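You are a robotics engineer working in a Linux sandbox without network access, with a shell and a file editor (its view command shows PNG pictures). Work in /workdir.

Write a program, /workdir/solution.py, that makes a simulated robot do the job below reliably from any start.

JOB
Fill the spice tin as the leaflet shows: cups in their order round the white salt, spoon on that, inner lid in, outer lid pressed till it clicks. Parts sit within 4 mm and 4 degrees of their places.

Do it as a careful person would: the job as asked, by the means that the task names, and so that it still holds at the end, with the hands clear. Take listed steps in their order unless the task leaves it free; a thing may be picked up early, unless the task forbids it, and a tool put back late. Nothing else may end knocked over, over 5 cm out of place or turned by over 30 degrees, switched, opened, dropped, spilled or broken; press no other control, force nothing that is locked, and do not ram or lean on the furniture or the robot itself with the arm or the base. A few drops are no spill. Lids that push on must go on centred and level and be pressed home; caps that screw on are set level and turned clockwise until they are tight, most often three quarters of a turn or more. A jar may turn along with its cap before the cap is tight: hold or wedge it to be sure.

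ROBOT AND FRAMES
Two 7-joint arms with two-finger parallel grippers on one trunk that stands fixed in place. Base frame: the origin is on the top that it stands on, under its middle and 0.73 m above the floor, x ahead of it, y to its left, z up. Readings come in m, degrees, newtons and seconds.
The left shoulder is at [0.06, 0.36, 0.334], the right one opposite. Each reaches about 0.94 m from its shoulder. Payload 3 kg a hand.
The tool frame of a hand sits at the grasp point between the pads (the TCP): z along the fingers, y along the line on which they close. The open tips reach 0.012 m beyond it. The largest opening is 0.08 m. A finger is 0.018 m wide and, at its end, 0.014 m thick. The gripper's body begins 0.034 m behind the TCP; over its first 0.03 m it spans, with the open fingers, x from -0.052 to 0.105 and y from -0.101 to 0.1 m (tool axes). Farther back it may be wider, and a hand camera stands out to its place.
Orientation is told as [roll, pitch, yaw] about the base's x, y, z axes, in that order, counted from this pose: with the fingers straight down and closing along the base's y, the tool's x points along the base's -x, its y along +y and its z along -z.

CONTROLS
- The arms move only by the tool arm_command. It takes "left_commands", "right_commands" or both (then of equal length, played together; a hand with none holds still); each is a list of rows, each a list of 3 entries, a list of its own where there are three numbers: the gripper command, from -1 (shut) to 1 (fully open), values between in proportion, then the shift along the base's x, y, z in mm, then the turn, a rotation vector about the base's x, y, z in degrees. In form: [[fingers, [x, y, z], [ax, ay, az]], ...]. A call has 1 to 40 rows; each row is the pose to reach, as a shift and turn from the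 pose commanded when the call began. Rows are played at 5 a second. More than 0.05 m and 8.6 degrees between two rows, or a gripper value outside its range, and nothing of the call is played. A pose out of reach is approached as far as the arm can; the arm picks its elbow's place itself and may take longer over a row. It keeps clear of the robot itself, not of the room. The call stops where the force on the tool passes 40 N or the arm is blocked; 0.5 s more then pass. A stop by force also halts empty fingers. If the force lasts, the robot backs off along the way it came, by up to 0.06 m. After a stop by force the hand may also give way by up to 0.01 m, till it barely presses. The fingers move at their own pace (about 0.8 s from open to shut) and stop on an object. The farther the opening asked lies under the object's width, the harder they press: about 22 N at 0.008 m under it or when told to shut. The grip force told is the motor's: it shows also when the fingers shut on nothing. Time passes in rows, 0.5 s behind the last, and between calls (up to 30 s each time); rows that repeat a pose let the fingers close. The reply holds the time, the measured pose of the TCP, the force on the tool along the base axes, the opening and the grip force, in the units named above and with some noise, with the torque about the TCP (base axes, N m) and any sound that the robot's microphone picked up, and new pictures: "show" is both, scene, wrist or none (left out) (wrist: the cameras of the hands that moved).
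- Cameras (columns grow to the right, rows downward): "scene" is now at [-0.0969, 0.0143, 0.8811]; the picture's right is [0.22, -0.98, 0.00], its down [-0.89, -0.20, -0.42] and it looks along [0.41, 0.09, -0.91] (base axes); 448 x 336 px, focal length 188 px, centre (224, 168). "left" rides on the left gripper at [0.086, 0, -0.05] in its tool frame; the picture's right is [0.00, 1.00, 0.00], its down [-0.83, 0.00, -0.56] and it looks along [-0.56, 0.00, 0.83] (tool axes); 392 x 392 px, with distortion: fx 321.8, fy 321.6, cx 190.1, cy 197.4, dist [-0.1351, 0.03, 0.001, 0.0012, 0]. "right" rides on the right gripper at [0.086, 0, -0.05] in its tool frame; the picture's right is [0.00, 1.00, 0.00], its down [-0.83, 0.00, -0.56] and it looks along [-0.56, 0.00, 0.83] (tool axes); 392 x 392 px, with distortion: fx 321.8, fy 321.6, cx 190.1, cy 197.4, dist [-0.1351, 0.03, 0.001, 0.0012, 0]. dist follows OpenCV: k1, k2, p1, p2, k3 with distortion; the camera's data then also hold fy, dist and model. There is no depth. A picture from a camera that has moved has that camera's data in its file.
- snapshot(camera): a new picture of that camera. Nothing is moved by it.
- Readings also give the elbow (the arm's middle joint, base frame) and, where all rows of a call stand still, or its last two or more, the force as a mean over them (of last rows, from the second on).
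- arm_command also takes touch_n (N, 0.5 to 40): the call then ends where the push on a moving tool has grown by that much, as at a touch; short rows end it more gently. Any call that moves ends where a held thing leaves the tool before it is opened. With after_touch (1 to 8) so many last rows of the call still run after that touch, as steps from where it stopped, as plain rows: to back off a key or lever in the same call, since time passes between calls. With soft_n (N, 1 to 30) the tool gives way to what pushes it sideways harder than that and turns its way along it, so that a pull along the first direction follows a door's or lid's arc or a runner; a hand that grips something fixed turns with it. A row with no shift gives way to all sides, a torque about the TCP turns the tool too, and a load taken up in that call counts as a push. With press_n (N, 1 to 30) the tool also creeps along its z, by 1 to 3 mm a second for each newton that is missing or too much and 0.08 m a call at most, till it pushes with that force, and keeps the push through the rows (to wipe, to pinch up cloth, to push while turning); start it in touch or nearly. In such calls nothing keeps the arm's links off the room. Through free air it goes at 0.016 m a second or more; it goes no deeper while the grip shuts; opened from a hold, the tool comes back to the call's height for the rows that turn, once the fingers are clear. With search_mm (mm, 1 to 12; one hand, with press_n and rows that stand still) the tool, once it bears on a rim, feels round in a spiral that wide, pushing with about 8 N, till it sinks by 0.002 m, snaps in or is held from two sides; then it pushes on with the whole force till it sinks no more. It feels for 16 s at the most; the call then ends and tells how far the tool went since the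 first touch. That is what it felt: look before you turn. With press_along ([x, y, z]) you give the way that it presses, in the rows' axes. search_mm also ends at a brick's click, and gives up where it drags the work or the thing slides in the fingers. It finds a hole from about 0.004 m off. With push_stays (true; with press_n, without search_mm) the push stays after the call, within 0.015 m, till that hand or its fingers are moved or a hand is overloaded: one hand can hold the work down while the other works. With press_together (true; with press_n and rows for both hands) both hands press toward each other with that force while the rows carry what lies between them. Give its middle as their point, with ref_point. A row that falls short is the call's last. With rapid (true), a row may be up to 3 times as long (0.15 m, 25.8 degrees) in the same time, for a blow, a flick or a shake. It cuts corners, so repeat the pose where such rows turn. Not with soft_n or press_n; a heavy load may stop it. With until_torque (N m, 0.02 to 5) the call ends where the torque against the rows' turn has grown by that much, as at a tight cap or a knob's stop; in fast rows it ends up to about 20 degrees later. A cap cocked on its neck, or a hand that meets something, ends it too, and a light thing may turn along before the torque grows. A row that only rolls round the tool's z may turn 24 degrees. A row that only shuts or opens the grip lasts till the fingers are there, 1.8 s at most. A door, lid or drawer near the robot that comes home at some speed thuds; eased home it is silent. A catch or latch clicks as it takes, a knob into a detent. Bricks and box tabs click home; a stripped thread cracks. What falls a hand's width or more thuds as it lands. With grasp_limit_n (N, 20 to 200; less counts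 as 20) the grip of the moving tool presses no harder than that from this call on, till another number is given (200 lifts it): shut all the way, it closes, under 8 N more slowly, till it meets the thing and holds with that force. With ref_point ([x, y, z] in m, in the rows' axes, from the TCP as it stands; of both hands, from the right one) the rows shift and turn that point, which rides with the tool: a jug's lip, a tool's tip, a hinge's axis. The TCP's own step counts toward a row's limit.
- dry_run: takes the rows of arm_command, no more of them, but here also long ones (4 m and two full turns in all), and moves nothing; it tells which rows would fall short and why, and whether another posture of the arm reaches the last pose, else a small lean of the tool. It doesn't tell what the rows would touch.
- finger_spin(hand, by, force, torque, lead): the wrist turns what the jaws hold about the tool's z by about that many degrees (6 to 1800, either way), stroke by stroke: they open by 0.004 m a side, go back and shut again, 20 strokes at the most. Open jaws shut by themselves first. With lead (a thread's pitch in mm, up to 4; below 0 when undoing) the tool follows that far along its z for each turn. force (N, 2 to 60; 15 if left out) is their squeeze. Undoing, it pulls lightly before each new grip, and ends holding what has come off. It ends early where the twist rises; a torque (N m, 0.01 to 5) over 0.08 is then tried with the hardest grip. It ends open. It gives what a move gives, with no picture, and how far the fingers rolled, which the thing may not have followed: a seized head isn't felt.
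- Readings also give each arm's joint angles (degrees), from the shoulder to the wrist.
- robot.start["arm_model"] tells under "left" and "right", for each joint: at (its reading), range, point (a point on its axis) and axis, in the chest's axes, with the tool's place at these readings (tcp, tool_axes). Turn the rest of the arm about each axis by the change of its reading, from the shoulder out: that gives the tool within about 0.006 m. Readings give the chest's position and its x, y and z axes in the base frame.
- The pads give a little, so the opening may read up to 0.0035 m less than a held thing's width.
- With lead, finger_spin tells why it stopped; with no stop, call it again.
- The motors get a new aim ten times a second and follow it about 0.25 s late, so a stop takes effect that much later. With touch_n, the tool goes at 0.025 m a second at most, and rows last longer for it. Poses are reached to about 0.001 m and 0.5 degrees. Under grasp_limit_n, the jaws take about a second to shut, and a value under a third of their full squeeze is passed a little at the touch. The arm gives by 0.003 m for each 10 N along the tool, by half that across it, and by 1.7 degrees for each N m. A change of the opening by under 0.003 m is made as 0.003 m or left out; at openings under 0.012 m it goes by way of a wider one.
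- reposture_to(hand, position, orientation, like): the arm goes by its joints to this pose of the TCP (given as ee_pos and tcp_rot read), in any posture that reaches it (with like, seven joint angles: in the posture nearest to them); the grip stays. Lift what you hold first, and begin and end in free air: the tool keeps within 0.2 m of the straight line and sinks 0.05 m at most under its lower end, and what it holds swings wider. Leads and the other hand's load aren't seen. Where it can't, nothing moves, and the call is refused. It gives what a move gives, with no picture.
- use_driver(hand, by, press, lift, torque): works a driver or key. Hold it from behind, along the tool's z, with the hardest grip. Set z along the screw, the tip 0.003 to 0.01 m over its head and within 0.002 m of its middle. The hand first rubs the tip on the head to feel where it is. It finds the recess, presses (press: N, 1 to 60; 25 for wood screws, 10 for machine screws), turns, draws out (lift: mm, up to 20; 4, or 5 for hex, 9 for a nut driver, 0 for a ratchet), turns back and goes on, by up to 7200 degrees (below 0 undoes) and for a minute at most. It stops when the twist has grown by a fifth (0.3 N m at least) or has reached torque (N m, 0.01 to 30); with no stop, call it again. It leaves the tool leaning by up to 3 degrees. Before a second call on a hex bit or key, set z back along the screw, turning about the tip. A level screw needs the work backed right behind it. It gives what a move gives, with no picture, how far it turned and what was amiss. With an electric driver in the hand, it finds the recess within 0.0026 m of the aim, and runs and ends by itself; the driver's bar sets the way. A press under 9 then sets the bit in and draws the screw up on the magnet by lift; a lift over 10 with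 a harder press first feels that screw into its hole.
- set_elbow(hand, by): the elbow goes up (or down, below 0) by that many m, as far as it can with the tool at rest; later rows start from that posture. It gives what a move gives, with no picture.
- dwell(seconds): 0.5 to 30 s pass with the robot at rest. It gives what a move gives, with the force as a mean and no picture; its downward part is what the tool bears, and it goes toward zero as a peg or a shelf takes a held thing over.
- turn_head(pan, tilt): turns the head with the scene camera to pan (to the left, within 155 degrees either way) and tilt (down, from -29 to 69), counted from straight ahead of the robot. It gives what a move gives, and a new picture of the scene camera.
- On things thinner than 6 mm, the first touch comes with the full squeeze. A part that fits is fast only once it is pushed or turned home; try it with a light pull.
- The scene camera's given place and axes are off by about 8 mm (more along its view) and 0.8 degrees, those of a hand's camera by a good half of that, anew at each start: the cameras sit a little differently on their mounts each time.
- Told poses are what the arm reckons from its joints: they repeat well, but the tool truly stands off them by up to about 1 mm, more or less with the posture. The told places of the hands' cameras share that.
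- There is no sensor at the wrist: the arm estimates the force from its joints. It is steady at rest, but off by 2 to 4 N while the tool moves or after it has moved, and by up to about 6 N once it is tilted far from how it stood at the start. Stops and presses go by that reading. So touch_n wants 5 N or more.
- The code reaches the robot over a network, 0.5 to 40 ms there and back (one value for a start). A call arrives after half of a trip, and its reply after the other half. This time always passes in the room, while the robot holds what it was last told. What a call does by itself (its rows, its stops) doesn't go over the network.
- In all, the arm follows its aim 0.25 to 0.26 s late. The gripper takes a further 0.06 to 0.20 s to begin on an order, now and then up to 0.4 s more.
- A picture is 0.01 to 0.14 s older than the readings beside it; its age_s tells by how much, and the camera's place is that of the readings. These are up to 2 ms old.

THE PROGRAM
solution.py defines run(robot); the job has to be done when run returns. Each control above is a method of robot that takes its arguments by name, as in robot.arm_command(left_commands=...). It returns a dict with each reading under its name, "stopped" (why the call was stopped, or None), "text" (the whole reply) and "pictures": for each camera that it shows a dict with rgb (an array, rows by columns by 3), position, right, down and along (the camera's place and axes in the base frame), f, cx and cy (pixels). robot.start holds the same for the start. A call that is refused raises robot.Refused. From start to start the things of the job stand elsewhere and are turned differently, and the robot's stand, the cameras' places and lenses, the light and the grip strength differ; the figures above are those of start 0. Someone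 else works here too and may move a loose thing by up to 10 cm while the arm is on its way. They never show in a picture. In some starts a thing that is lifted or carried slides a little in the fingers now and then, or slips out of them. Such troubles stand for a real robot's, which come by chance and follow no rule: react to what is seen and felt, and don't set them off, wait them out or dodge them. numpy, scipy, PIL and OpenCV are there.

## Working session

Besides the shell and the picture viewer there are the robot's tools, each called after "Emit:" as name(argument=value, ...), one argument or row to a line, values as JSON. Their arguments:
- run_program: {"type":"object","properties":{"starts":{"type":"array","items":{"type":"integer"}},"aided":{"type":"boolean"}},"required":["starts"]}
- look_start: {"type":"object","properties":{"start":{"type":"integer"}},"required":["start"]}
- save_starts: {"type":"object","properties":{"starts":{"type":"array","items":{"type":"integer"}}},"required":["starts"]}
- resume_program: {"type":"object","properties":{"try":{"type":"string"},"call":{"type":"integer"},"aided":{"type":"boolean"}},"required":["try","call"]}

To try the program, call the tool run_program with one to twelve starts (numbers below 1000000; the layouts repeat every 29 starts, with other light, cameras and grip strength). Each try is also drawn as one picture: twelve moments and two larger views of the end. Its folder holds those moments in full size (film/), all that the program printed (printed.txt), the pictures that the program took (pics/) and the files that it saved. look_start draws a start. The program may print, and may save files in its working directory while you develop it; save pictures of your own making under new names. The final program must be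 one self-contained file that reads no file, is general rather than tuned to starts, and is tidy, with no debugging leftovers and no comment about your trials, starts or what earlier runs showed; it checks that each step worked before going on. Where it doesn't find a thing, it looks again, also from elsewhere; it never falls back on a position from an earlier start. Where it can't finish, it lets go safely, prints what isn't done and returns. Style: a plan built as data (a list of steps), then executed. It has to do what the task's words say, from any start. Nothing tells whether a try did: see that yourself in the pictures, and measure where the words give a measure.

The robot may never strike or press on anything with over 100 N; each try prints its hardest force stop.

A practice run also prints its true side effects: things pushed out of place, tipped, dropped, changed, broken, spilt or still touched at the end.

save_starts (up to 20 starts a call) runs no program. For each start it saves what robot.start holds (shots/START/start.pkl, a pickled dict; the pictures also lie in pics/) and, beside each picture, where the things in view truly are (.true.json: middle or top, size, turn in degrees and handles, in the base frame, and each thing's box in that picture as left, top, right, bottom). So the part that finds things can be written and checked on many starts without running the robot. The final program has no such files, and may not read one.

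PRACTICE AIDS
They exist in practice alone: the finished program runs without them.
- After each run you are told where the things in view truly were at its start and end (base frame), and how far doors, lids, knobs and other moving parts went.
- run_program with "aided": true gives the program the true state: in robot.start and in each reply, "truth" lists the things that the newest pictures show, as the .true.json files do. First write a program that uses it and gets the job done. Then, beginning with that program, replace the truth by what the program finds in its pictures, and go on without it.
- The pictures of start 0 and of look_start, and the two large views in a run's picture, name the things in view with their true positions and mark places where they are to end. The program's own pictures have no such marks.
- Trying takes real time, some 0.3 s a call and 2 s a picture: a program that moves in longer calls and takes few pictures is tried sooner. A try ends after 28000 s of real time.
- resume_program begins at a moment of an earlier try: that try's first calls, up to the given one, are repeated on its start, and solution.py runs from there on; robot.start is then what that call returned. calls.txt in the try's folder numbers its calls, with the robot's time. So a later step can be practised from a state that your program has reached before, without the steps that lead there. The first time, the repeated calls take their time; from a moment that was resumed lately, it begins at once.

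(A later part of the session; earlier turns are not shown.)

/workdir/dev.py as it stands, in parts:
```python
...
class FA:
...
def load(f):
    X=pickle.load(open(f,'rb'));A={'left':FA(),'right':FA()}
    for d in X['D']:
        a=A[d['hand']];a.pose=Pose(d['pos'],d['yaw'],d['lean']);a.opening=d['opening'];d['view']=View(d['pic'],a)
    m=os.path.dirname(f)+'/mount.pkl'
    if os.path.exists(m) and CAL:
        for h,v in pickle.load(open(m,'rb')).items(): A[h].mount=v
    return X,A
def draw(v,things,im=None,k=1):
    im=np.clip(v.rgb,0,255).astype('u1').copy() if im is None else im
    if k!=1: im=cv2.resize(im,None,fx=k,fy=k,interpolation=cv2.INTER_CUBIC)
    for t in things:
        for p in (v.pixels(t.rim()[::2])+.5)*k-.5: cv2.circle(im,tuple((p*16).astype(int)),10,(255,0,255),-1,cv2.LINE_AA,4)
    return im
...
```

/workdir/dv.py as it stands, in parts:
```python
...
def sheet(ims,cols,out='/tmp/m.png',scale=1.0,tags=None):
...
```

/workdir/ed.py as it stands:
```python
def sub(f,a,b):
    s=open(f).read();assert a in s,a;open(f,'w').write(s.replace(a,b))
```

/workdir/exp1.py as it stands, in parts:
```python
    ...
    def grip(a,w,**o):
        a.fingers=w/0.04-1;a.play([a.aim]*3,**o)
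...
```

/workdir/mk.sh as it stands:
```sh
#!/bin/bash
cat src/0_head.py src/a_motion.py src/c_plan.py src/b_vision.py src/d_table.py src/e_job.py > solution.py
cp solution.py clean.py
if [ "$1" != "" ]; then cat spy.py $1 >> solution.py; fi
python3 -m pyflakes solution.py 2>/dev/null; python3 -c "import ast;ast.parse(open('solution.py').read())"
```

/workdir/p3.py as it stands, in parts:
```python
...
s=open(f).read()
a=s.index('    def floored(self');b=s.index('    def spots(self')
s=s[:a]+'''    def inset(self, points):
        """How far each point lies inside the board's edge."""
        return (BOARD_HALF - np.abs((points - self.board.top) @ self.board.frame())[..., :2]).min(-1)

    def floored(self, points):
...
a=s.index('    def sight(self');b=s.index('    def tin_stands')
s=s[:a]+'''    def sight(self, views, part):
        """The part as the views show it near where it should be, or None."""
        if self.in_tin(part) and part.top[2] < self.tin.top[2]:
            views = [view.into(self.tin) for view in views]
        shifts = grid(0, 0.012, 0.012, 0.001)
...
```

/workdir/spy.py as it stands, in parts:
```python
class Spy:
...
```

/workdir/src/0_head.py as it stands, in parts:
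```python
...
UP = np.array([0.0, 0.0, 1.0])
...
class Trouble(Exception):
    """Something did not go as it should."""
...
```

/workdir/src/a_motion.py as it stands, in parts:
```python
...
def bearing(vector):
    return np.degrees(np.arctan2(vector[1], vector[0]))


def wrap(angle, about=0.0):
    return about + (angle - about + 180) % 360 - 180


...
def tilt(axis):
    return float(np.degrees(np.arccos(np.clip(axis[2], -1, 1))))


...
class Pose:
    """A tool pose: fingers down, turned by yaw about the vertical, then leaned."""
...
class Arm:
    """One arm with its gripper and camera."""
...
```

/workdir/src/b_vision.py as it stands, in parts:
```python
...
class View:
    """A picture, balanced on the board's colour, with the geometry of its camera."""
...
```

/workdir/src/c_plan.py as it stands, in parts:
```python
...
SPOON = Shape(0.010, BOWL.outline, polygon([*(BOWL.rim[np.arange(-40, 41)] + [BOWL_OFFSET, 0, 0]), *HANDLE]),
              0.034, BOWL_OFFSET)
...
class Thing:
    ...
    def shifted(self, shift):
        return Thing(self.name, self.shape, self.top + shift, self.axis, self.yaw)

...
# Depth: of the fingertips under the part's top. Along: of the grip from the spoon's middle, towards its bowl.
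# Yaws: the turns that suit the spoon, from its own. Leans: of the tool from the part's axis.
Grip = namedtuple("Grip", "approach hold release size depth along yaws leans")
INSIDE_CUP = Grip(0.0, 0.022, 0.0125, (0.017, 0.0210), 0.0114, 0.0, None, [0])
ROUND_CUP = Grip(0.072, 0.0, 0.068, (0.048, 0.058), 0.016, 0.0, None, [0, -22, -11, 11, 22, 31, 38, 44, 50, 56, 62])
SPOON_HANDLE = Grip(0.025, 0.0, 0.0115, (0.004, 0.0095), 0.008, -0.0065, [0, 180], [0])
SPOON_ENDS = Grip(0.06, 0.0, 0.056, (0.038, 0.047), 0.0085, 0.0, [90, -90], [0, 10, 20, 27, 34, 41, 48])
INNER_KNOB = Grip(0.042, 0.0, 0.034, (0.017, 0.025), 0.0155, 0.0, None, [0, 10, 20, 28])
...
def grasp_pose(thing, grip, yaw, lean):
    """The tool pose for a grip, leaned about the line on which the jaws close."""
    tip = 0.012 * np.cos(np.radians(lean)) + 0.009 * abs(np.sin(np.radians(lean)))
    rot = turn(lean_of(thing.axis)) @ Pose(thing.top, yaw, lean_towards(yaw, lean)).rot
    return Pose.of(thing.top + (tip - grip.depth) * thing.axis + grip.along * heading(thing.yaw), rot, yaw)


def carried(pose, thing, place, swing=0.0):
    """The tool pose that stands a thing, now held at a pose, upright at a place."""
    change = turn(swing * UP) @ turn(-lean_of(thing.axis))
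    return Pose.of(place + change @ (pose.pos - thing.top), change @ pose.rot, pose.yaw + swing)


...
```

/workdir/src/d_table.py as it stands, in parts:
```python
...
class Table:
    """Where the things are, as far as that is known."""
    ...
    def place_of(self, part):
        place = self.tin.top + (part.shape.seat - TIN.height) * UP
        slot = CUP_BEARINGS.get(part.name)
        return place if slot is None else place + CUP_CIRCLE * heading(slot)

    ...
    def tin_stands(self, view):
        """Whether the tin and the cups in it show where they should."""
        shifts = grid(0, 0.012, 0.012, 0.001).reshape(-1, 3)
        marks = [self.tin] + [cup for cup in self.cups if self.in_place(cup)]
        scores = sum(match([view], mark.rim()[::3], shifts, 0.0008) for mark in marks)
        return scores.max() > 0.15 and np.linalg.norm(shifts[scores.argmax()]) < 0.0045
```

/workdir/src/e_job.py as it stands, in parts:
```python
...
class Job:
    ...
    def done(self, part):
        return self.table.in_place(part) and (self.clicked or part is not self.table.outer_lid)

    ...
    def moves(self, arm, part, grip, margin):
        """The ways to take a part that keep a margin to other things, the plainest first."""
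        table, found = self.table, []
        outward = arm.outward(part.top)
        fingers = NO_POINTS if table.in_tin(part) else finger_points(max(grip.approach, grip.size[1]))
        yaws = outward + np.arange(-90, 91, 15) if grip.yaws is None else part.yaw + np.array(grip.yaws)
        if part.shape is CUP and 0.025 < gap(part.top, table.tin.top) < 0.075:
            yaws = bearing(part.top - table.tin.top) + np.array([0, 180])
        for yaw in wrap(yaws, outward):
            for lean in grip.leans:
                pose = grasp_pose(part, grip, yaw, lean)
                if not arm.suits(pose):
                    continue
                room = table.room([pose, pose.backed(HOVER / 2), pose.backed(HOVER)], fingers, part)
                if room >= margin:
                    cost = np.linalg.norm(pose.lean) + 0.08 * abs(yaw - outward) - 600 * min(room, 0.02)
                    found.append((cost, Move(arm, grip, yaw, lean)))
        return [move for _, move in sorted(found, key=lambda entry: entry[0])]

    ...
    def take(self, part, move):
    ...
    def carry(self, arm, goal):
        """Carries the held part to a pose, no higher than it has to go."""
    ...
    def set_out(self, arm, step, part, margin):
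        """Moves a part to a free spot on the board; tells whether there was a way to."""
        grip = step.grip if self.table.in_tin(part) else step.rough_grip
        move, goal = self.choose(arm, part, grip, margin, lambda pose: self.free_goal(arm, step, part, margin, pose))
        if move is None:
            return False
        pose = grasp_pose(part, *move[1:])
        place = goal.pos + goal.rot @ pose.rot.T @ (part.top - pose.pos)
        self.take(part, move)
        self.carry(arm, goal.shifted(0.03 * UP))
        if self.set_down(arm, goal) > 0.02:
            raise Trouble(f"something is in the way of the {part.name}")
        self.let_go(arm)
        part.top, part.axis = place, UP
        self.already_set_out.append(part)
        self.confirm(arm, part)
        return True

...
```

```bash
cd /workdir; df -h . | tail -1; cat > p5.py <<'E'
from ed import sub
f='src/c_plan.py'
sub(f,'''# Yaws: the turns that suit the spoon, from its own. Leans: of the tool from the part's axis.
Grip = namedtuple("Grip", "approach hold release size depth along yaws leans")''','''# Yaw: of the tool from the spoon, or half a turn more. Leans: of the tool from the part's axis.
Grip = namedtuple("Grip", "approach hold release size depth along yaw leans")''')
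sub(f,"-0.0065, [0, 180], [0])","-0.0065, 0, [0])")
sub(f,"0.0, [90, -90], [0,","0.0, 90, [0,")
sub(f,'''    """The tool pose for a grip, leaned about the line on which the jaws close."""
''','''    """The tool pose for a grip at about this yaw, leaned about the line on which the jaws close."""
    if grip.yaw is not None:
        yaw += wrap(2 * (thing.yaw + grip.yaw - yaw)) / 2
''')
f='src/e_job.py'
sub(f,"if grip.yaws is None else part.yaw + np.array(grip.yaws)","if grip.yaw is None else part.yaw + grip.yaw + np.array([0, 180])")
sub(f,'''        self.take(part, move)
        self.carry(arm, goal.shifted(0.03 * UP))''','''        self.take(part, move)
        goal = carried(arm.pose, part, place, goal.yaw - arm.pose.yaw)
        self.carry(arm, goal.shifted(0.03 * UP))''')
sub('src/d_table.py',"< 0.0045","< 0.0055")
E
python3 p5.py; cat > dbg.py <<'E'


# ---- practice only
import pickle, sys, time
D=[];ROB=[]
def note(*a): open('log.txt','a').write(f"{ROB[0].n} "+' '.join(str(x) for x in a)+'\n')
def fmt(t): return 'None' if t is None or t.top is None else f"{(1000*t.top).round(1).tolist()} t{tilt(t.axis):.0f}@{bearing(t.axis):.0f}"+(f" yaw {t.yaw:.1f}" if t.shape is SPOON else '')
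_look=Arm.look
def look(a):
    r=a.robot.snapshot(camera=a.name);f=sys._getframe(1)
    tag=f.f_code.co_name+'/'+f.f_back.f_code.co_name
    D.append(dict(tag=tag,hand=a.name,pic=r['pictures'][a.name],pos=a.pose.pos,yaw=a.pose.yaw,lean=a.pose.lean,opening=a.opening,n=a.robot.n,mount=a.mount.copy(),
                  known={t.name:(t.top,t.axis,t.yaw) for t in JOB[0].table.parts+[JOB[0].table.tin,JOB[0].table.board]}))
    return View(r['pictures'][a.name],a)
Arm.look=look
JOB=[]
def wrapm(cls,name,before=None,after=None):
    f=getattr(cls,name)
    def g(s,*a,**k):
        if before: before(s,*a,**k)
        r=f(s,*a,**k)
        if after: after(s,r,*a,**k)
        return r
    setattr(cls,name,g)
def show(s,r,*a):
    for t in [s.table.board,s.table.tin]+s.table.parts: note('   ',t.name,fmt(t))
wrapm(Job,'__init__',after=lambda s,r,*a:JOB.append(s))
wrapm(Job,'survey',before=lambda s:note('SURVEY'),after=show)
wrapm(Job,'inspect',after=lambda s,r,parts:[note('  inspect',p.name,None if p.top is None else (1000*(p.top-s.table.place_of(p))).round(1),round(p.yaw,1),'' if s.done(p) else 'NOT DONE') for p in parts])
wrapm(Job,'measure_tin',after=lambda s,r,a,t:note('  tin',a.name,fmt(s.table.tin),(a.mount*[1000,1000,1000,1,1,1]).round(1)))
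wrapm(Job,'take',before=lambda s,p,m:note('TAKE',p.name,m.arm.name,'yaw',round(m.yaw),'lean',m.lean,'size',m.grip.size))
wrapm(Job,'set_down',after=lambda s,r,a,g:note('  down',round(1000*r,1),'o',a.opening))
wrapm(Table,'sight',after=lambda s,r,v,p:len(v)==1 and sys._getframe(2).f_code.co_name in('confirm','put_in') and note('  sight',p.name,fmt(r),'' if r is None else (1000*(r.top-p.top)).round(1)))
_ti=Trouble.__init__
def ti(s,*a): _ti(s,*a);note('TROUBLE',*a)
Trouble.__init__=ti
run0=run
def run(robot):
    if 'arm_model' not in robot.start: robot.start.update({k:v for k,v in pickle.load(open('/workdir/shots/0/start.pkl','rb')).items() if k in('arm_model',)})
    ROB.append(Spy(robot));t=time.process_time()
    try: run0(ROB[0])
    finally: pickle.dump(dict(D=D),open('data2.pkl','wb'));note('cpu',round(time.process_time()-t))
E
./mk.sh dbg.py
```

```text
/dev/vda        252G  4.3G   77G   6% /
```

Emit:
run_program(
  starts=[21,22],
)

```text
start 21: the program ran to its end; ended at 1246 s after 826 calls; force stops 0; side effects: none; picture: runs/028_start21/film.png
truly, at the start (base frame, m): spice tin middle [0.346, 0.03, 0.047], turned -90.0 degrees; salt cup middle [0.188, 0.344, 0.031], turned -78.0 degrees; turmeric cup middle [0.501, 0.282, 0.031], turned -98.0 degrees; nigella cup middle [0.299, 0.183, 0.031], turned 136.0 degrees; chilli cup middle [0.409, 0.188, 0.031], turned 166.0 degrees; fennel cup middle [0.147, 0.166, 0.027], turned 120.0 degrees; rock salt cup middle [0.431, 0.265, 0.031], turned -90.0 degrees; cumin cup middle [0.312, 0.373, 0.031], turned -147.0 degrees; inner lid middle [0.443, -0.162, 0.023], turned -90.0 degrees; glass-topped lid middle [0.203, -0.216, 0.031], turned -88.0 degrees; red towel middle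 [0.271, 0.528, 0.025], its own corners [[0.364, 0.456, 0.001], [0.257, 0.548, 0.001], [0.221, 0.462, 0.001], [0.352, 0.572, 0.001]], 21% lying open; spice tin leaflet middle [0.646, 0.03, 0.133], turned -90.0 degrees
truly, at the end (base frame, m): spice tin middle [0.346, 0.029, 0.047], turned -90.0 degrees; salt cup middle [0.346, 0.028, 0.035], turned -110.0 degrees; turmeric cup middle [0.403, 0.029, 0.035], turned -88.0 degrees; nigella cup middle [0.374, -0.021, 0.035], turned 114.0 degrees; chilli cup middle [0.318, -0.02, 0.035], turned 117.0 degrees; fennel cup middle [0.291, 0.03, 0.035], turned 21.0 degrees; rock salt cup middle [0.318, 0.078, 0.035], turned -136.0 degrees; cumin cup middle [0.373, 0.076, 0.035], turned 92.0 degrees; inner lid middle [0.443, -0.162, 0.023], turned -90.0 degrees; glass-topped lid middle [0.203, -0.216, 0.031], turned -88.0 degrees; red towel middle [0.271, 0.528, 0.025], its own corners [[0.364, 0.456, 0.001], [0.257, 0.548, 0.001], [0.221, 0.462, 0.001], [0.352, 0.572, 0.001]], 21% lying open
Trouble: the rock salt does not sit in its place
Trouble: the salt is not in the fingers
Trouble: the fennel is not where it was
Trouble: the cumin is not where it was
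Trouble: the cumin is not where it was
Trouble: the cumin is not where it was
Trouble: the cumin is not where it was
Trouble: the cumin is not where it was
Trouble: the cumin is not where it was
Trouble: the cumin is not where it was
Trouble: the cumin is not where it was
Trouble: the cumin is not where it was
Trouble: the cumin is not where it was
Not done: cumin, spoon, inner lid, outer lid

start 22: the program ran to its end; ended at 766 s after 438 calls; force stops 0; side effects: none; picture: runs/028_start22/film.png
truly, at the start (base frame, m): spice tin middle [0.346, 0.08, 0.047], turned -90.0 degrees; salt cup middle [0.389, 0.452, 0.031], turned -171.0 degrees; turmeric cup middle [0.15, 0.041, 0.028], turned -154.0 degrees; nigella cup middle [0.149, 0.177, 0.028], turned -19.0 degrees; chilli cup middle [0.406, 0.227, 0.031], turned 176.0 degrees; rock salt cup middle [0.313, 0.335, 0.031], turned -13.0 degrees; cumin cup middle [0.205, 0.309, 0.031], turned -168.0 degrees; inner lid middle [0.443, -0.112, 0.023], turned -90.0 degrees; glass-topped lid middle [0.234, -0.19, 0.031], turned 175.0 degrees; red towel middle [0.271, 0.578, 0.025], its own corners [[0.364, 0.506, 0.001], [0.257, 0.598, 0.001], [0.221, 0.512, 0.001], [0.352, 0.622, 0.001]], 21% lying open
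truly, at the end (base frame, m): spice tin middle [0.346, 0.08, 0.047], turned -90.0 degrees; salt cup middle [0.347, 0.078, 0.035], turned 132.0 degrees; turmeric cup middle [0.403, 0.08, 0.035], turned 116.0 degrees; nigella cup middle [0.376, 0.031, 0.035], turned -94.0 degrees; chilli cup middle [0.319, 0.031, 0.035], turned 136.0 degrees; fennel cup middle [0.291, 0.079, 0.035], turned -164.0 degrees; rock salt cup middle [0.319, 0.127, 0.035], turned -67.0 degrees; cumin cup middle [0.375, 0.129, 0.035], turned 92.0 degrees; spice spoon middle [0.347, 0.08, 0.041], turned -89.0 degrees; inner lid middle [0.347, 0.079, 0.065], turned -84.0 degrees; glass-topped lid middle [0.346, 0.08, 0.091], turned -172.0 degrees; red towel middle [0.271, 0.578, 0.025], its own corners [[0.364, 0.506, 0.001], [0.257, 0.598, 0.001], [0.221, 0.512, 0.001], [0.352, 0.623, 0.001]], 21% lying open
The tin is filled and closed.
```

```bash
cd /workdir; head -150 runs/028_start21/log.txt | cut -c1-150; tail -1 runs/028_start21/log.txt
```

```text
0 SURVEY
43   tin left [346.1, 29.6, 82.0] t0@0 [ 1.9 -1.3 -0.5  0.2 -0.  -0.2]
46     board [352.0, 30.5, 12.0] t0@0
46     tin [346.1, 29.6, 82.0] t0@0
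46     salt [187.9, 343.4, 50.0] t0@0
46     turmeric [500.5, 283.4, 50.0] t0@0
46     nigella [298.8, 183.3, 50.0] t0@0
46     chilli [408.6, 189.0, 50.0] t0@0
46     fennel [140.7, 165.9, 44.5] t18@-178
46     rock salt [430.4, 265.9, 50.0] t0@0
46     cumin [311.5, 373.3, 50.0] t0@0
46     spoon [252.1, 354.8, 30.0] t0@0 yaw 96.1
46     inner lid [443.0, -161.2, 33.0] t0@0
46     outer lid [203.9, -217.8, 49.0] t0@0
49 TAKE turmeric left yaw -10 lean 0 size (0.017, 0.021)
51   sight turmeric [500.6, 282.3, 50.0] t0@0 [ 0.1 -1.1  0. ]
53   sight turmeric [499.9, 282.4, 50.0] t0@0 [-0.7  0.1  0. ]
62   down 0.1 o 0.0189
67   sight turmeric [402.3, 30.0, 54.0] t0@0 [-0.3  0.4  0. ]
69 TAKE nigella left yaw -36 lean 0 size (0.017, 0.021)
71   sight nigella [298.1, 183.0, 50.0] t0@0 [-0.7 -0.4  0. ]
73   sight nigella [297.9, 183.4, 50.0] t0@0 [-0.2  0.4  0. ]
82   down 0.0 o 0.0188
87   sight nigella [373.9, -19.3, 54.0] t0@0 [-0.4 -0.   0. ]
90 TAKE chilli left yaw -71 lean 0 size (0.017, 0.021)
92   sight chilli [409.3, 188.4, 50.0] t0@0 [ 0.7 -0.6  0. ]
94   sight chilli [408.8, 189.4, 50.0] t0@0 [-0.5  1.   0. ]
102   down 63.4 o 0.0187
105   down 0.1 o 0.0189
110   sight chilli [318.6, -19.9, 54.0] t0@0 [ 0.8 -0.6  0. ]
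113 TAKE fennel left yaw -52 lean 31 size (0.048, 0.058)
115   sight fennel [137.6, 166.9, 46.5] t31@178 [-3.1  1.   1.9]
117   sight fennel [138.7, 166.6, 45.1] t21@-177 [ 1.1 -0.3 -1.4]
124   down 0.1 o 0.053
129   sight fennel [207.3, -33.9, 50.0] t0@0 [-1.7 -1.5  0. ]
132 TAKE fennel left yaw -10 lean 0 size (0.017, 0.021)
134   sight fennel [205.6, -32.8, 50.0] t0@0 [-1.7  1.1  0. ]
136   sight fennel [205.6, -33.2, 50.0] t0@0 [-0.  -0.4  0. ]
145   down -0.2 o 0.0186
150   sight fennel [290.4, 29.4, 54.0] t0@0 [ 0.8 -0.2  0. ]
153 TAKE rock salt left yaw -14 lean 0 size (0.017, 0.021)
155   sight rock salt [430.6, 265.1, 50.0] t0@0 [ 0.1 -0.8  0. ]
157   sight rock salt [430.1, 265.3, 50.0] t0@0 [-0.5  0.2  0. ]
166   down -0.1 o 0.0184
171   sight rock salt None 
171 TROUBLE the rock salt does not sit in its place
172 SURVEY
210   tin left [345.6, 28.5, 82.0] t0@0 [-0.8 -2.5 -0.2 -0.   0.3  0.2]
213     board [355.3, 30.1, 12.0] t0@0
213     tin [345.6, 28.5, 82.0] t0@0
213     salt [188.8, 344.3, 50.0] t0@0
213     turmeric [402.1, 28.5, 54.0] t0@0
213     nigella [373.8, -20.4, 54.0] t0@0
213     chilli [317.3, -20.4, 54.0] t0@0
213     fennel [289.1, 28.5, 54.0] t0@0
213     rock salt [317.5, 77.0, 54.0] t0@0
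213     cumin [312.3, 373.4, 50.0] t0@0
213     spoon [253.7, 355.9, 30.0] t0@0 yaw 95.1
213     inner lid [443.3, -162.5, 33.0] t0@0
213     outer lid [203.9, -217.2, 49.0] t0@0
216 TAKE cumin left yaw 3 lean 11 size (0.048, 0.058)
218   sight cumin [310.7, 371.3, 50.0] t0@0 [-1.6 -2.1  0. ]
220   sight cumin [310.3, 370.9, 50.0] t0@0 [-0.4 -0.4  0. ]
227   down 0.4 o 0.0528
232   sight cumin [407.8, 358.3, 50.0] t0@0 [-0.4 -0.8  0. ]
235 TAKE cumin left yaw 0 lean 0 size (0.017, 0.021)
237   sight cumin [408.2, 358.5, 50.0] t0@0 [0.3 0.2 0. ]
239   sight cumin [407.5, 358.0, 50.0] t0@0 [-0.7 -0.5  0. ]
248   down -0.2 o 0.0186
253   sight cumin [370.2, 74.3, 54.0] t0@0 [-3.6 -3.2  0. ]
255 TAKE salt left yaw -52 lean 62 size (0.048, 0.058)
257   sight salt [185.8, 344.2, 50.0] t0@0 [-3. -0.  0.]
259   sight salt [184.9, 344.3, 50.0] t0@0 [-0.9  0.1  0. ]
262 TROUBLE the salt is not in the fingers
266 SURVEY
304   tin left [345.9, 29.1, 82.0] t0@0 [ 0.8 -2.3 -0.7 -0.1  0.1  0.4]
307     board [353.4, 29.7, 12.0] t0@0
307     tin [345.9, 29.1, 82.0] t0@0
307     salt [185.8, 352.1, 50.0] t0@0
307     turmeric [402.4, 29.1, 54.0] t0@0
307     nigella [374.1, -19.8, 54.0] t0@0
307     chilli [317.6, -19.8, 54.0] t0@0
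307     fennel [289.4, 29.1, 54.0] t0@0
307     rock salt [317.7, 77.6, 54.0] t0@0
307     cumin [374.1, 78.0, 54.0] t0@0
307     spoon [543.3, 215.0, 22.0] t0@0 yaw 82.6
307     inner lid [443.9, -163.9, 33.0] t0@0
307     outer lid [203.6, -217.9, 49.0] t0@0
310 TAKE salt left yaw -4 lean 50 size (0.048, 0.058)
312   sight salt [183.4, 350.5, 50.0] t0@0 [-2.4 -1.7  0. ]
314   sight salt [182.8, 350.0, 50.0] t0@0 [-0.6 -0.5  0. ]
321   down 0.1 o 0.0534
326   sight salt [406.2, 358.8, 50.0] t0@0 [-0.2  0.1  0. ]
328 TAKE salt left yaw 0 lean 0 size (0.017, 0.021)
330   sight salt [406.5, 358.5, 50.0] t0@0 [ 0.4 -0.3  0. ]
332   sight salt [406.0, 358.2, 50.0] t0@0 [-0.6 -0.3  0. ]
341   down -0.3 o 0.0187
346   sight salt [344.1, 28.2, 54.0] t0@0 [-1.8 -0.9  0. ]
349   inspect salt [-1.8  0.1  0. ] 0.0 
349   inspect turmeric [-2.7  0.6  0. ] 0.0 
349   inspect nigella [-2.   0.5  0. ] 0.0 
349   inspect chilli [-0.6 -0.1  0. ] 0.0 
349   inspect fennel [3.  0.9 0. ] 0.0 NOT DONE
349   inspect rock salt [ 1.  -1.4  0. ] 0.0 
349   inspect cumin [-2.5 -3.5  0. ] 0.0 NOT DONE
352 TAKE fennel left yaw -1 lean 0 size (0.017, 0.021)
354   sight fennel None 
354 TROUBLE the fennel is not where it was
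355 SURVEY
392   tin left [345.9, 29.3, 82.0] t0@0 [ 1.6 -0.6 -1.1  0.4 -0.1  0.6]
395     board [350.5, 31.0, 12.0] t0@0
395     tin [345.9, 29.3, 82.0] t0@0
395     salt [344.2, 29.4, 54.0] t0@0
395     turmeric [399.7, 29.9, 54.0] t0@0
395     nigella [372.2, -19.1, 54.0] t0@0
395     chilli [317.1, -19.7, 54.0] t0@0
395     fennel [291.3, 29.5, 54.0] t0@0
395     rock salt [318.6, 76.8, 54.0] t0@0
395     cumin [371.8, 74.0, 54.0] t0@0
395     spoon [252.1, 355.8, 30.0] t0@0 yaw 94.3
395     inner lid [442.7, -162.4, 33.0] t0@0
395     outer lid [202.4, -216.3, 49.0] t0@0
397 TAKE cumin left yaw -120 lean 0 size (0.017, 0.021)
399   sight cumin [372.6, 75.2, 54.0] t0@0 [0.7 1.2 0. ]
401   sight cumin None 
401 TROUBLE the cumin is not where it was
402 SURVEY
439   tin left [346.0, 29.1, 82.0] t0@0 [ 0.1 -0.7 -2.2  0.3  0.3  0.2]
442     board [355.3, 30.4, 12.0] t0@0
442     tin [346.0, 29.1, 82.0] t0@0
442     salt [344.2, 29.2, 54.0] t0@0
442     turmeric [399.8, 29.7, 54.0] t0@0
442     nigella [372.2, -19.3, 54.0] t0@0
442     chilli [317.2, -20.0, 54.0] t0@0
442     fennel [291.3, 29.3, 54.0] t0@0
442     rock salt [318.7, 76.6, 54.0] t0@0
442     cumin [372.5, 74.6, 54.0] t0@0
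442     spoon [253.0, 357.1, 30.0] t0@0 yaw 94.8
442     inner lid [444.7, -162.5, 33.0] t0@0
442     outer lid [203.1, -217.4, 49.0] t0@0
444 TAKE cumin left yaw -120 lean 0 size (0.017, 0.021)
446   sight cumin [371.9, 74.3, 54.0] t0@0 [-0.6 -0.3  0. ]
448   sight cumin None 
448 TROUBLE the cumin is not where it was
449 SURVEY
486   tin left [346.1, 29.4, 82.0] t0@0 [ 0.8 -1.5 -0.6  0.2  0.2  0.3]
489     board [352.4, 30.8, 12.0] t0@0
489     tin [346.1, 29.4, 82.0] t0@0
489     salt [344.3, 29.5, 54.0] t0@0
489     turmeric [399.8, 30.0, 54.0] t0@0
826 cpu 209
```

```bash
cd /workdir; cat runs/028_start22/log.txt | cut -c1-150
```

```text
0 SURVEY
41   tin left [347.4, 79.3, 82.0] t0@0 [-0.4 -2.4  0.7  0.3  0.5 -0.1]
44     board [354.6, 79.8, 12.0] t0@0
44     tin [347.4, 79.3, 82.0] t0@0
44     salt [389.6, 452.1, 50.0] t0@0
44     turmeric [137.1, 39.6, 43.6] t15@149
44     nigella [142.6, 178.4, 44.6] t18@178
44     chilli [406.9, 226.5, 50.0] t0@0
44     fennel [171.2, 420.1, 50.0] t0@0
44     rock salt [313.5, 335.3, 50.0] t0@0
44     cumin [205.9, 309.8, 50.0] t0@0
44     spoon [253.8, 405.7, 30.0] t0@0 yaw 93.1
44     inner lid [445.8, -113.4, 33.0] t0@0
44     outer lid [236.8, -193.1, 49.0] t0@0
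47 TAKE salt left yaw 16 lean 0 size (0.017, 0.021)
49   sight salt [389.5, 451.5, 50.0] t0@0 [-0.1 -0.7  0. ]
51   sight salt [389.1, 450.9, 50.0] t0@0 [-0.4 -0.6  0. ]
60   down -0.1 o 0.0192
65   sight salt [347.5, 77.9, 54.0] t0@0 [ 0.  -1.4  0. ]
68 TAKE turmeric left yaw -31 lean 11 size (0.048, 0.058)
70   sight turmeric [140.8, 39.8, 45.7] t24@-179 [3.7 0.2 2.1]
72   sight turmeric [139.4, 40.2, 45.9] t25@-179 [-1.4  0.4  0.2]
79   down 2.5 o 0.0529
84   sight turmeric [210.9, -12.0, 50.0] t0@0 [-0.7 -0.8  0. ]
87 TAKE turmeric left yaw 7 lean 0 size (0.017, 0.021)
89   sight turmeric [210.8, -12.9, 50.0] t0@0 [-0.1 -0.9  0. ]
91   sight turmeric [210.9, -13.7, 50.0] t0@0 [ 0.2 -0.8  0. ]
100   down -0.0 o 0.0192
105   sight turmeric [403.7, 78.8, 54.0] t0@0 [-0.2 -0.5  0. ]
107 TAKE nigella left yaw -36 lean 38 size (0.048, 0.058)
109   sight nigella [140.6, 175.7, 45.6] t23@-177 [-2.  -2.6  1. ]
111   sight nigella [139.8, 175.9, 45.8] t25@-178 [-0.8  0.1  0.2]
118   down 2.0 o 0.0529
123   sight nigella [407.2, 406.8, 50.0] t0@0 [-0.4 -2.   0. ]
126 TAKE nigella left yaw 8 lean 0 size (0.017, 0.021)
128   sight nigella [407.6, 406.1, 50.0] t0@0 [ 0.4 -0.7  0. ]
130   sight nigella [407.2, 406.0, 50.0] t0@0 [-0.4 -0.1  0. ]
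138   down 64.1 o 0.0196
140   down 64.7 o 0.0196
143   down 0.5 o 0.0196
148   sight nigella [376.2, 30.8, 54.0] t0@0 [0.5 0.4 0. ]
150 TAKE chilli left yaw -81 lean 0 size (0.017, 0.021)
152   sight chilli [406.6, 226.7, 50.0] t0@0 [-0.3  0.2  0. ]
154   sight chilli [406.1, 226.8, 50.0] t0@0 [-0.5  0.1  0. ]
163   down 0.1 o 0.0192
168   sight chilli [319.3, 30.5, 54.0] t0@0 [0.1 0.1 0. ]
171 TAKE fennel left yaw 43 lean 56 size (0.048, 0.058)
173   sight fennel [170.2, 418.2, 50.0] t0@0 [-1.  -1.9  0. ]
175   sight fennel [170.3, 417.7, 50.0] t0@0 [ 0.1 -0.4  0. ]
182   down 0.2 o 0.0525
187   sight fennel [409.0, 408.4, 50.0] t0@0 [ 1.4 -0.4  0. ]
189 TAKE fennel left yaw 8 lean 0 size (0.017, 0.021)
191   sight fennel [408.9, 409.2, 50.0] t0@0 [-0.   0.7  0. ]
193   sight fennel [408.8, 408.5, 50.0] t0@0 [-0.1 -0.6  0. ]
202   down -0.2 o 0.0192
207   sight fennel [291.7, 77.9, 54.0] t0@0 [ 0.7 -1.4  0. ]
209 TAKE rock salt left yaw -6 lean 11 size (0.048, 0.058)
211   sight rock salt [313.3, 334.2, 50.0] t0@0 [-0.2 -1.1  0. ]
213   sight rock salt [313.1, 333.9, 50.0] t0@0 [-0.2 -0.3  0. ]
220   down 0.0 o 0.0529
225   sight rock salt [407.3, 323.2, 50.0] t0@0 [-0.4 -1.6  0. ]
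228 TAKE rock salt left yaw -6 lean 0 size (0.017, 0.021)
230   sight rock salt [407.6, 322.9, 50.0] t0@0 [ 0.3 -0.3  0. ]
232   sight rock salt [407.2, 322.7, 50.0] t0@0 [-0.4 -0.3  0. ]
241   down -0.0 o 0.0196
246   sight rock salt [319.1, 126.2, 54.0] t0@0 [-0.1 -2.   0. ]
248 TAKE cumin left yaw -19 lean 44 size (0.048, 0.058)
250   sight cumin [205.3, 308.1, 50.0] t0@0 [-0.6 -1.8  0. ]
252   sight cumin [204.8, 307.8, 50.0] t0@0 [-0.4 -0.3  0. ]
259   down 0.1 o 0.0525
264   sight cumin [408.3, 296.0, 50.0] t0@0 [ 0.7 -0.9  0. ]
266 TAKE cumin left yaw -10 lean 0 size (0.017, 0.021)
268   sight cumin [408.7, 296.0, 50.0] t0@0 [0.4 0.  0. ]
270   sight cumin [408.6, 295.7, 50.0] t0@0 [-0.1 -0.3  0. ]
279   down 0.2 o 0.0196
284   sight cumin [373.3, 124.0, 54.0] t0@0 [-2.4 -4.3  0. ]
287   inspect salt [ 0.4 -1.   0. ] 0.0 
287   inspect turmeric [-2.  -0.5  0. ] 0.0 
287   inspect nigella [0.7 0.4 0. ] 0.0 
287   inspect chilli [-0.3 -0.   0. ] 0.0 
287   inspect fennel [ 2.7 -0.1  0. ] 0.0 
287   inspect rock salt [ 0.7 -2.8  0. ] 0.0 
287   inspect cumin [-1.5 -2.1  0. ] 0.0 
289 TAKE spoon left yaw 3 lean 27 size (0.038, 0.047)
291   sight spoon [251.3, 405.0, 30.0] t0@0 yaw 90.5 [-2.5 -0.7  0. ]
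293   sight spoon [249.4, 403.9, 30.0] t0@0 yaw 89.1 [-1.9 -1.1  0. ]
300   down -0.1 o 0.0425
305   sight spoon [403.7, 374.8, 22.0] t0@0 yaw 92.0 [ 1.1 -1.1  0. ]
307 TAKE spoon left yaw -88 lean 0 size (0.004, 0.0095)
309   sight spoon [404.7, 375.2, 22.0] t0@0 yaw 93.7 [1.  0.5 0. ]
311   sight spoon [404.0, 375.7, 22.0] t0@0 yaw 93.7 [-0.7  0.5  0. ]
320   down -0.2 o 0.007
325   sight spoon [347.5, 81.2, 46.0] t0@0 yaw 90.1 [0.  1.8 0. ]
328   inspect spoon [1.9 3.6 0. ] 86.7 NOT DONE
330 TAKE spoon left yaw -93 lean 0 size (0.004, 0.0095)
332   sight spoon [347.9, 81.3, 46.0] t0@0 yaw 89.9 [-1.4 -1.6  0. ]
334   sight spoon [347.4, 81.3, 46.0] t0@0 yaw 89.8 [-0.5 -0.   0. ]
343   down -0.1 o 0.007
348   sight spoon [347.2, 80.2, 46.0] t0@0 yaw 89.4 [-0.3  0.9  0. ]
351   inspect spoon [1.3 2.2 0. ] 86.5 NOT DONE
353 TAKE spoon left yaw -93 lean 0 size (0.004, 0.0095)
355   sight spoon [346.9, 80.5, 46.0] t0@0 yaw 89.4 [-1.8 -1.   0. ]
357   sight spoon [346.5, 80.4, 46.0] t0@0 yaw 89.3 [-0.4 -0.2  0. ]
366   down -0.1 o 0.007
371   sight spoon [347.7, 79.4, 46.0] t0@0 yaw 91.4 [0.3 0.  0. ]
374   inspect spoon [1.8 2.  0. ] 89.4 
376 TAKE inner lid left yaw -51 lean 0 size (0.017, 0.025)
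378   sight inner lid [443.9, -112.4, 33.0] t0@0 [-1.9  1.   0. ]
380   sight inner lid [443.6, -112.4, 33.0] t0@0 [-0.3 -0.1  0. ]
388   down -0.4 o 0.0211
393   sight inner lid [347.1, 78.7, 75.0] t0@0 [-0.3 -0.7  0. ]
397 TAKE outer lid right yaw 43 lean 20 size (0.025, 0.035)
416   tin right [345.7, 79.1, 82.0] t0@0 [-2.7 -1.7  5.7 -0.5  0.2 -0.1]
419   sight outer lid [233.7, -190.7, 49.0] t0@0 [-3.1  2.4  0. ]
421   sight outer lid [233.9, -190.5, 49.0] t0@0 [0.2 0.2 0. ]
429   down 0.3 o 0.0314
437   sight outer lid [346.2, 79.5, 110.0] t0@0 [0.5 0.4 0. ]
438 cpu 25
```

```bash
cd /workdir; cat sp.sh; sed -n '135,143p' runs/028_start22/spy.txt | cut -c1-700 | sed 's/E=[^]]*\] J=[^]]*\]//'; sed -n '100,105p;256,265p' runs/028_start21/spy.txt | cut -c1-420| sed 's/E=[^]]*\] J=[^]]*\]//'; cat > d2.py <<'E'
from dev import *
def load2(r):
    D=pickle.load(open(r+'/data2.pkl','rb'))['D'];return {d['n']:d for d in D}
def view(d):
    a=FA();a.pose=Pose(d['pos'],d['yaw'],d['lean']);a.opening=d['opening'];a.mount=d['mount'];return View(d['pic'],a)
def table(d):
    tb=Table()
    for t in tb.parts+[tb.tin,tb.board]: t.top,t.axis,t.yaw=d['known'][t.name]
    return tb
if __name__=='__main__':
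    import sys
    ims=[];tags=[]
    for a in sys.argv[2:]:
        r,ns=a.split(':');D=load2('runs/'+r)
        for n in ns.split(','):
            d=D[int(n)];v=view(d);tb=table(d);ims.append(draw(v,[t for t in tb.parts+[tb.tin] if t.top is not None],k=float(sys.argv[1])));tags.append(f"{r}:{n} {d['tag']}")
    sheet(ims,int(np.ceil(1500/ims[0].shape[1]-.5)),'/tmp/o.png',tags=tags)
E
python3 d2.py 1.3 028_start21:171,253,257,259,349,401 028_start22:284,287,328
```

```text
#!/bin/bash
sed -n "$2,$3p" runs/$1/spy.txt | grep -v -E 'snapshot' | sed 's/ E=.*\] J=[^]]*\]//; s/arm_command //; s/; the commanded pose is now the measured one//; s/t=None None None o=None F=None E=None J=None//' | cut -c1-${4:-230}
135 arm_command left {} t=238.4 [0.3758, 0.0304, 0.1369] [0.3, 0.2, -60.2] o=0.0196 F=[0.6, 0.8, -0.3]  
136 snapshot left {'camera': 'left'} t=None None None o=None F=None E=None J=None taken
137 arm_command left {} t=239.2 [0.3757, 0.0304, 0.1365] [0.3, 0.1, -60.1] o=0.0196 F=[0.7, 0.9, -0.6]  
138 arm_command left {'touch_n': 6} t=242.1 [0.3759, 0.0307, 0.1186] [0.3, 0.1, -60.1] o=0.0196 F=[0.3, -0.6, 0.9]  stopped in row 12 (left hand): the force on the tool changed by as much as was asked; the commanded pose now lies on the row's line, as far along as the tool got
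139 arm_command left {} t=243.0 [0.3771, 0.0296, 0.1222] [0.3, 0.1, -60.2] o=0.0196 F=[1.7, -0.4, -1.0]  
140 arm_command left {'touch_n': 6} t=244.3 [0.3771, 0.0304, 0.1192] [0.3, 0.1, -60.1] o=0.0196 F=[1.7, 0.7, 0.4]  stopped in row 4 (left hand): the force on the tool changed by as much as was asked; the commanded pose now lies on the row's line, as far along as the tool got
141 arm_command left {} t=245.2 [0.3758, 0.0312, 0.1236] [-0.1, 0.7, -60.1] o=0.0196 F=[2.5, -0.2, -1.5]  
142 arm_command left {'touch_n': 6} t=252.2 [0.3764, 0.0312, 0.0592] [-0.1, 0.7, -60.1] o=0.0196 F=[0.5, -0.7, 0.2]  
143 arm_command left {'touch_n': 6} t=254.3 [0.3766, 0.0312, 0.055] [-0.1, 0.7, -60.1] o=0.0196 F=[0.0, 0.4, 2.6]  stopped in row 8 (left hand): the force on the tool changed by as much as was asked; the commanded pose now lies on the row's line, as far along as the tool got
100 snapshot left {'camera': 'left'} t=None None None o=None F=None E=None J=None taken
101 arm_command left {} t=158.7 [0.3182, -0.0195, 0.1357] [-0.5, -0.1, -120.0] o=0.0187 F=[-1.8, -0.5, 1.7]  
102 arm_command left {'touch_n': 6} t=161.5 [0.3182, -0.0192, 0.1177] [-0.5, -0.1, -120.0] o=0.0187 F=[-0.4, -0.5, 1.0]  stopped in row 12 (left hand): the force on the tool changed by as much as was asked; the commanded pose now lies on the row's line, as far along as the tool got
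103 arm_command left {} t=162.4 [0.3182, -0.0193, 0.1216] [-0.5, -0.1, -120.0] o=0.0188 F=[-0.4, -1.0, -0.4]  
104 arm_command left {'touch_n': 6} t=169.3 [0.319, -0.0195, 0.0599] [-0.1, 0.3, -119.9] o=0.0188 F=[0.4, 0.5, 3.1]  
105 arm_command left {'touch_n': 6} t=171.8 [0.3186, -0.0193, 0.0544] [-0.1, 0.3, -119.9] o=0.0189 F=[-1.0, -0.3, 3.7]  stopped in row 9 (left hand): the force on the tool changed by as much as was asked; the commanded pose now lies on the row's line, as far along as the tool got
256 arm_command left {} t=427.8 [0.2351, 0.2856, 0.087] [0.5, 61.8, -51.9] o=0.0725 F=[0.4, -1.7, 0.3]  
257 snapshot left {'camera': 'left'} t=None None None o=None F=None E=None J=None taken
258 arm_command left {'touch_n': 6} t=430.4 [0.2073, 0.3166, 0.0662] [0.3, 61.7, -51.9] o=0.0725 F=[2.0, -3.0, 1.5]  
259 snapshot left {'camera': 'left'} t=None None None o=None F=None E=None J=None taken
260 arm_command left {'touch_n': 6} t=432.8 [0.1999, 0.3261, 0.0598] [0.3, 61.7, -51.9] o=0.0725 F=[0.5, -2.3, 1.7]  left hand out of reach, approached as far as the arm can: row 9 (row 9: the arm would meet the robot's body; short by 0.003 m and 0.0 degrees)
261 arm_command left {} t=434.7 [0.2041, 0.3235, 0.0618] [0.3, 61.4, -52.2] o=0.0 F=[10.1, -5.6, 6.1]  
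262 arm_command left {} t=435.4 [0.204, 0.3235, 0.0618] [0.3, 61.4, -52.2] o=0.0 F=[10.0, -5.5, 5.9]  
263 arm_command left {} t=438.1 [0.2043, 0.3233, 0.0621] [0.3, 61.5, -52.2] o=0.0677 F=[0.5, -0.6, 0.2]  
264 arm_command left {} t=438.9 [0.2043, 0.3233, 0.0621] [0.3, 61.5, -52.2] o=0.0677 F=[0.4, -0.6, 0.2]  
265 arm_command left {} t=440.2 [0.1993, 0.3263, 0.0715] [-0.6, 61.7, -52.5] o=0.0677 F=[0.5, -2.0, -0.1]  
```

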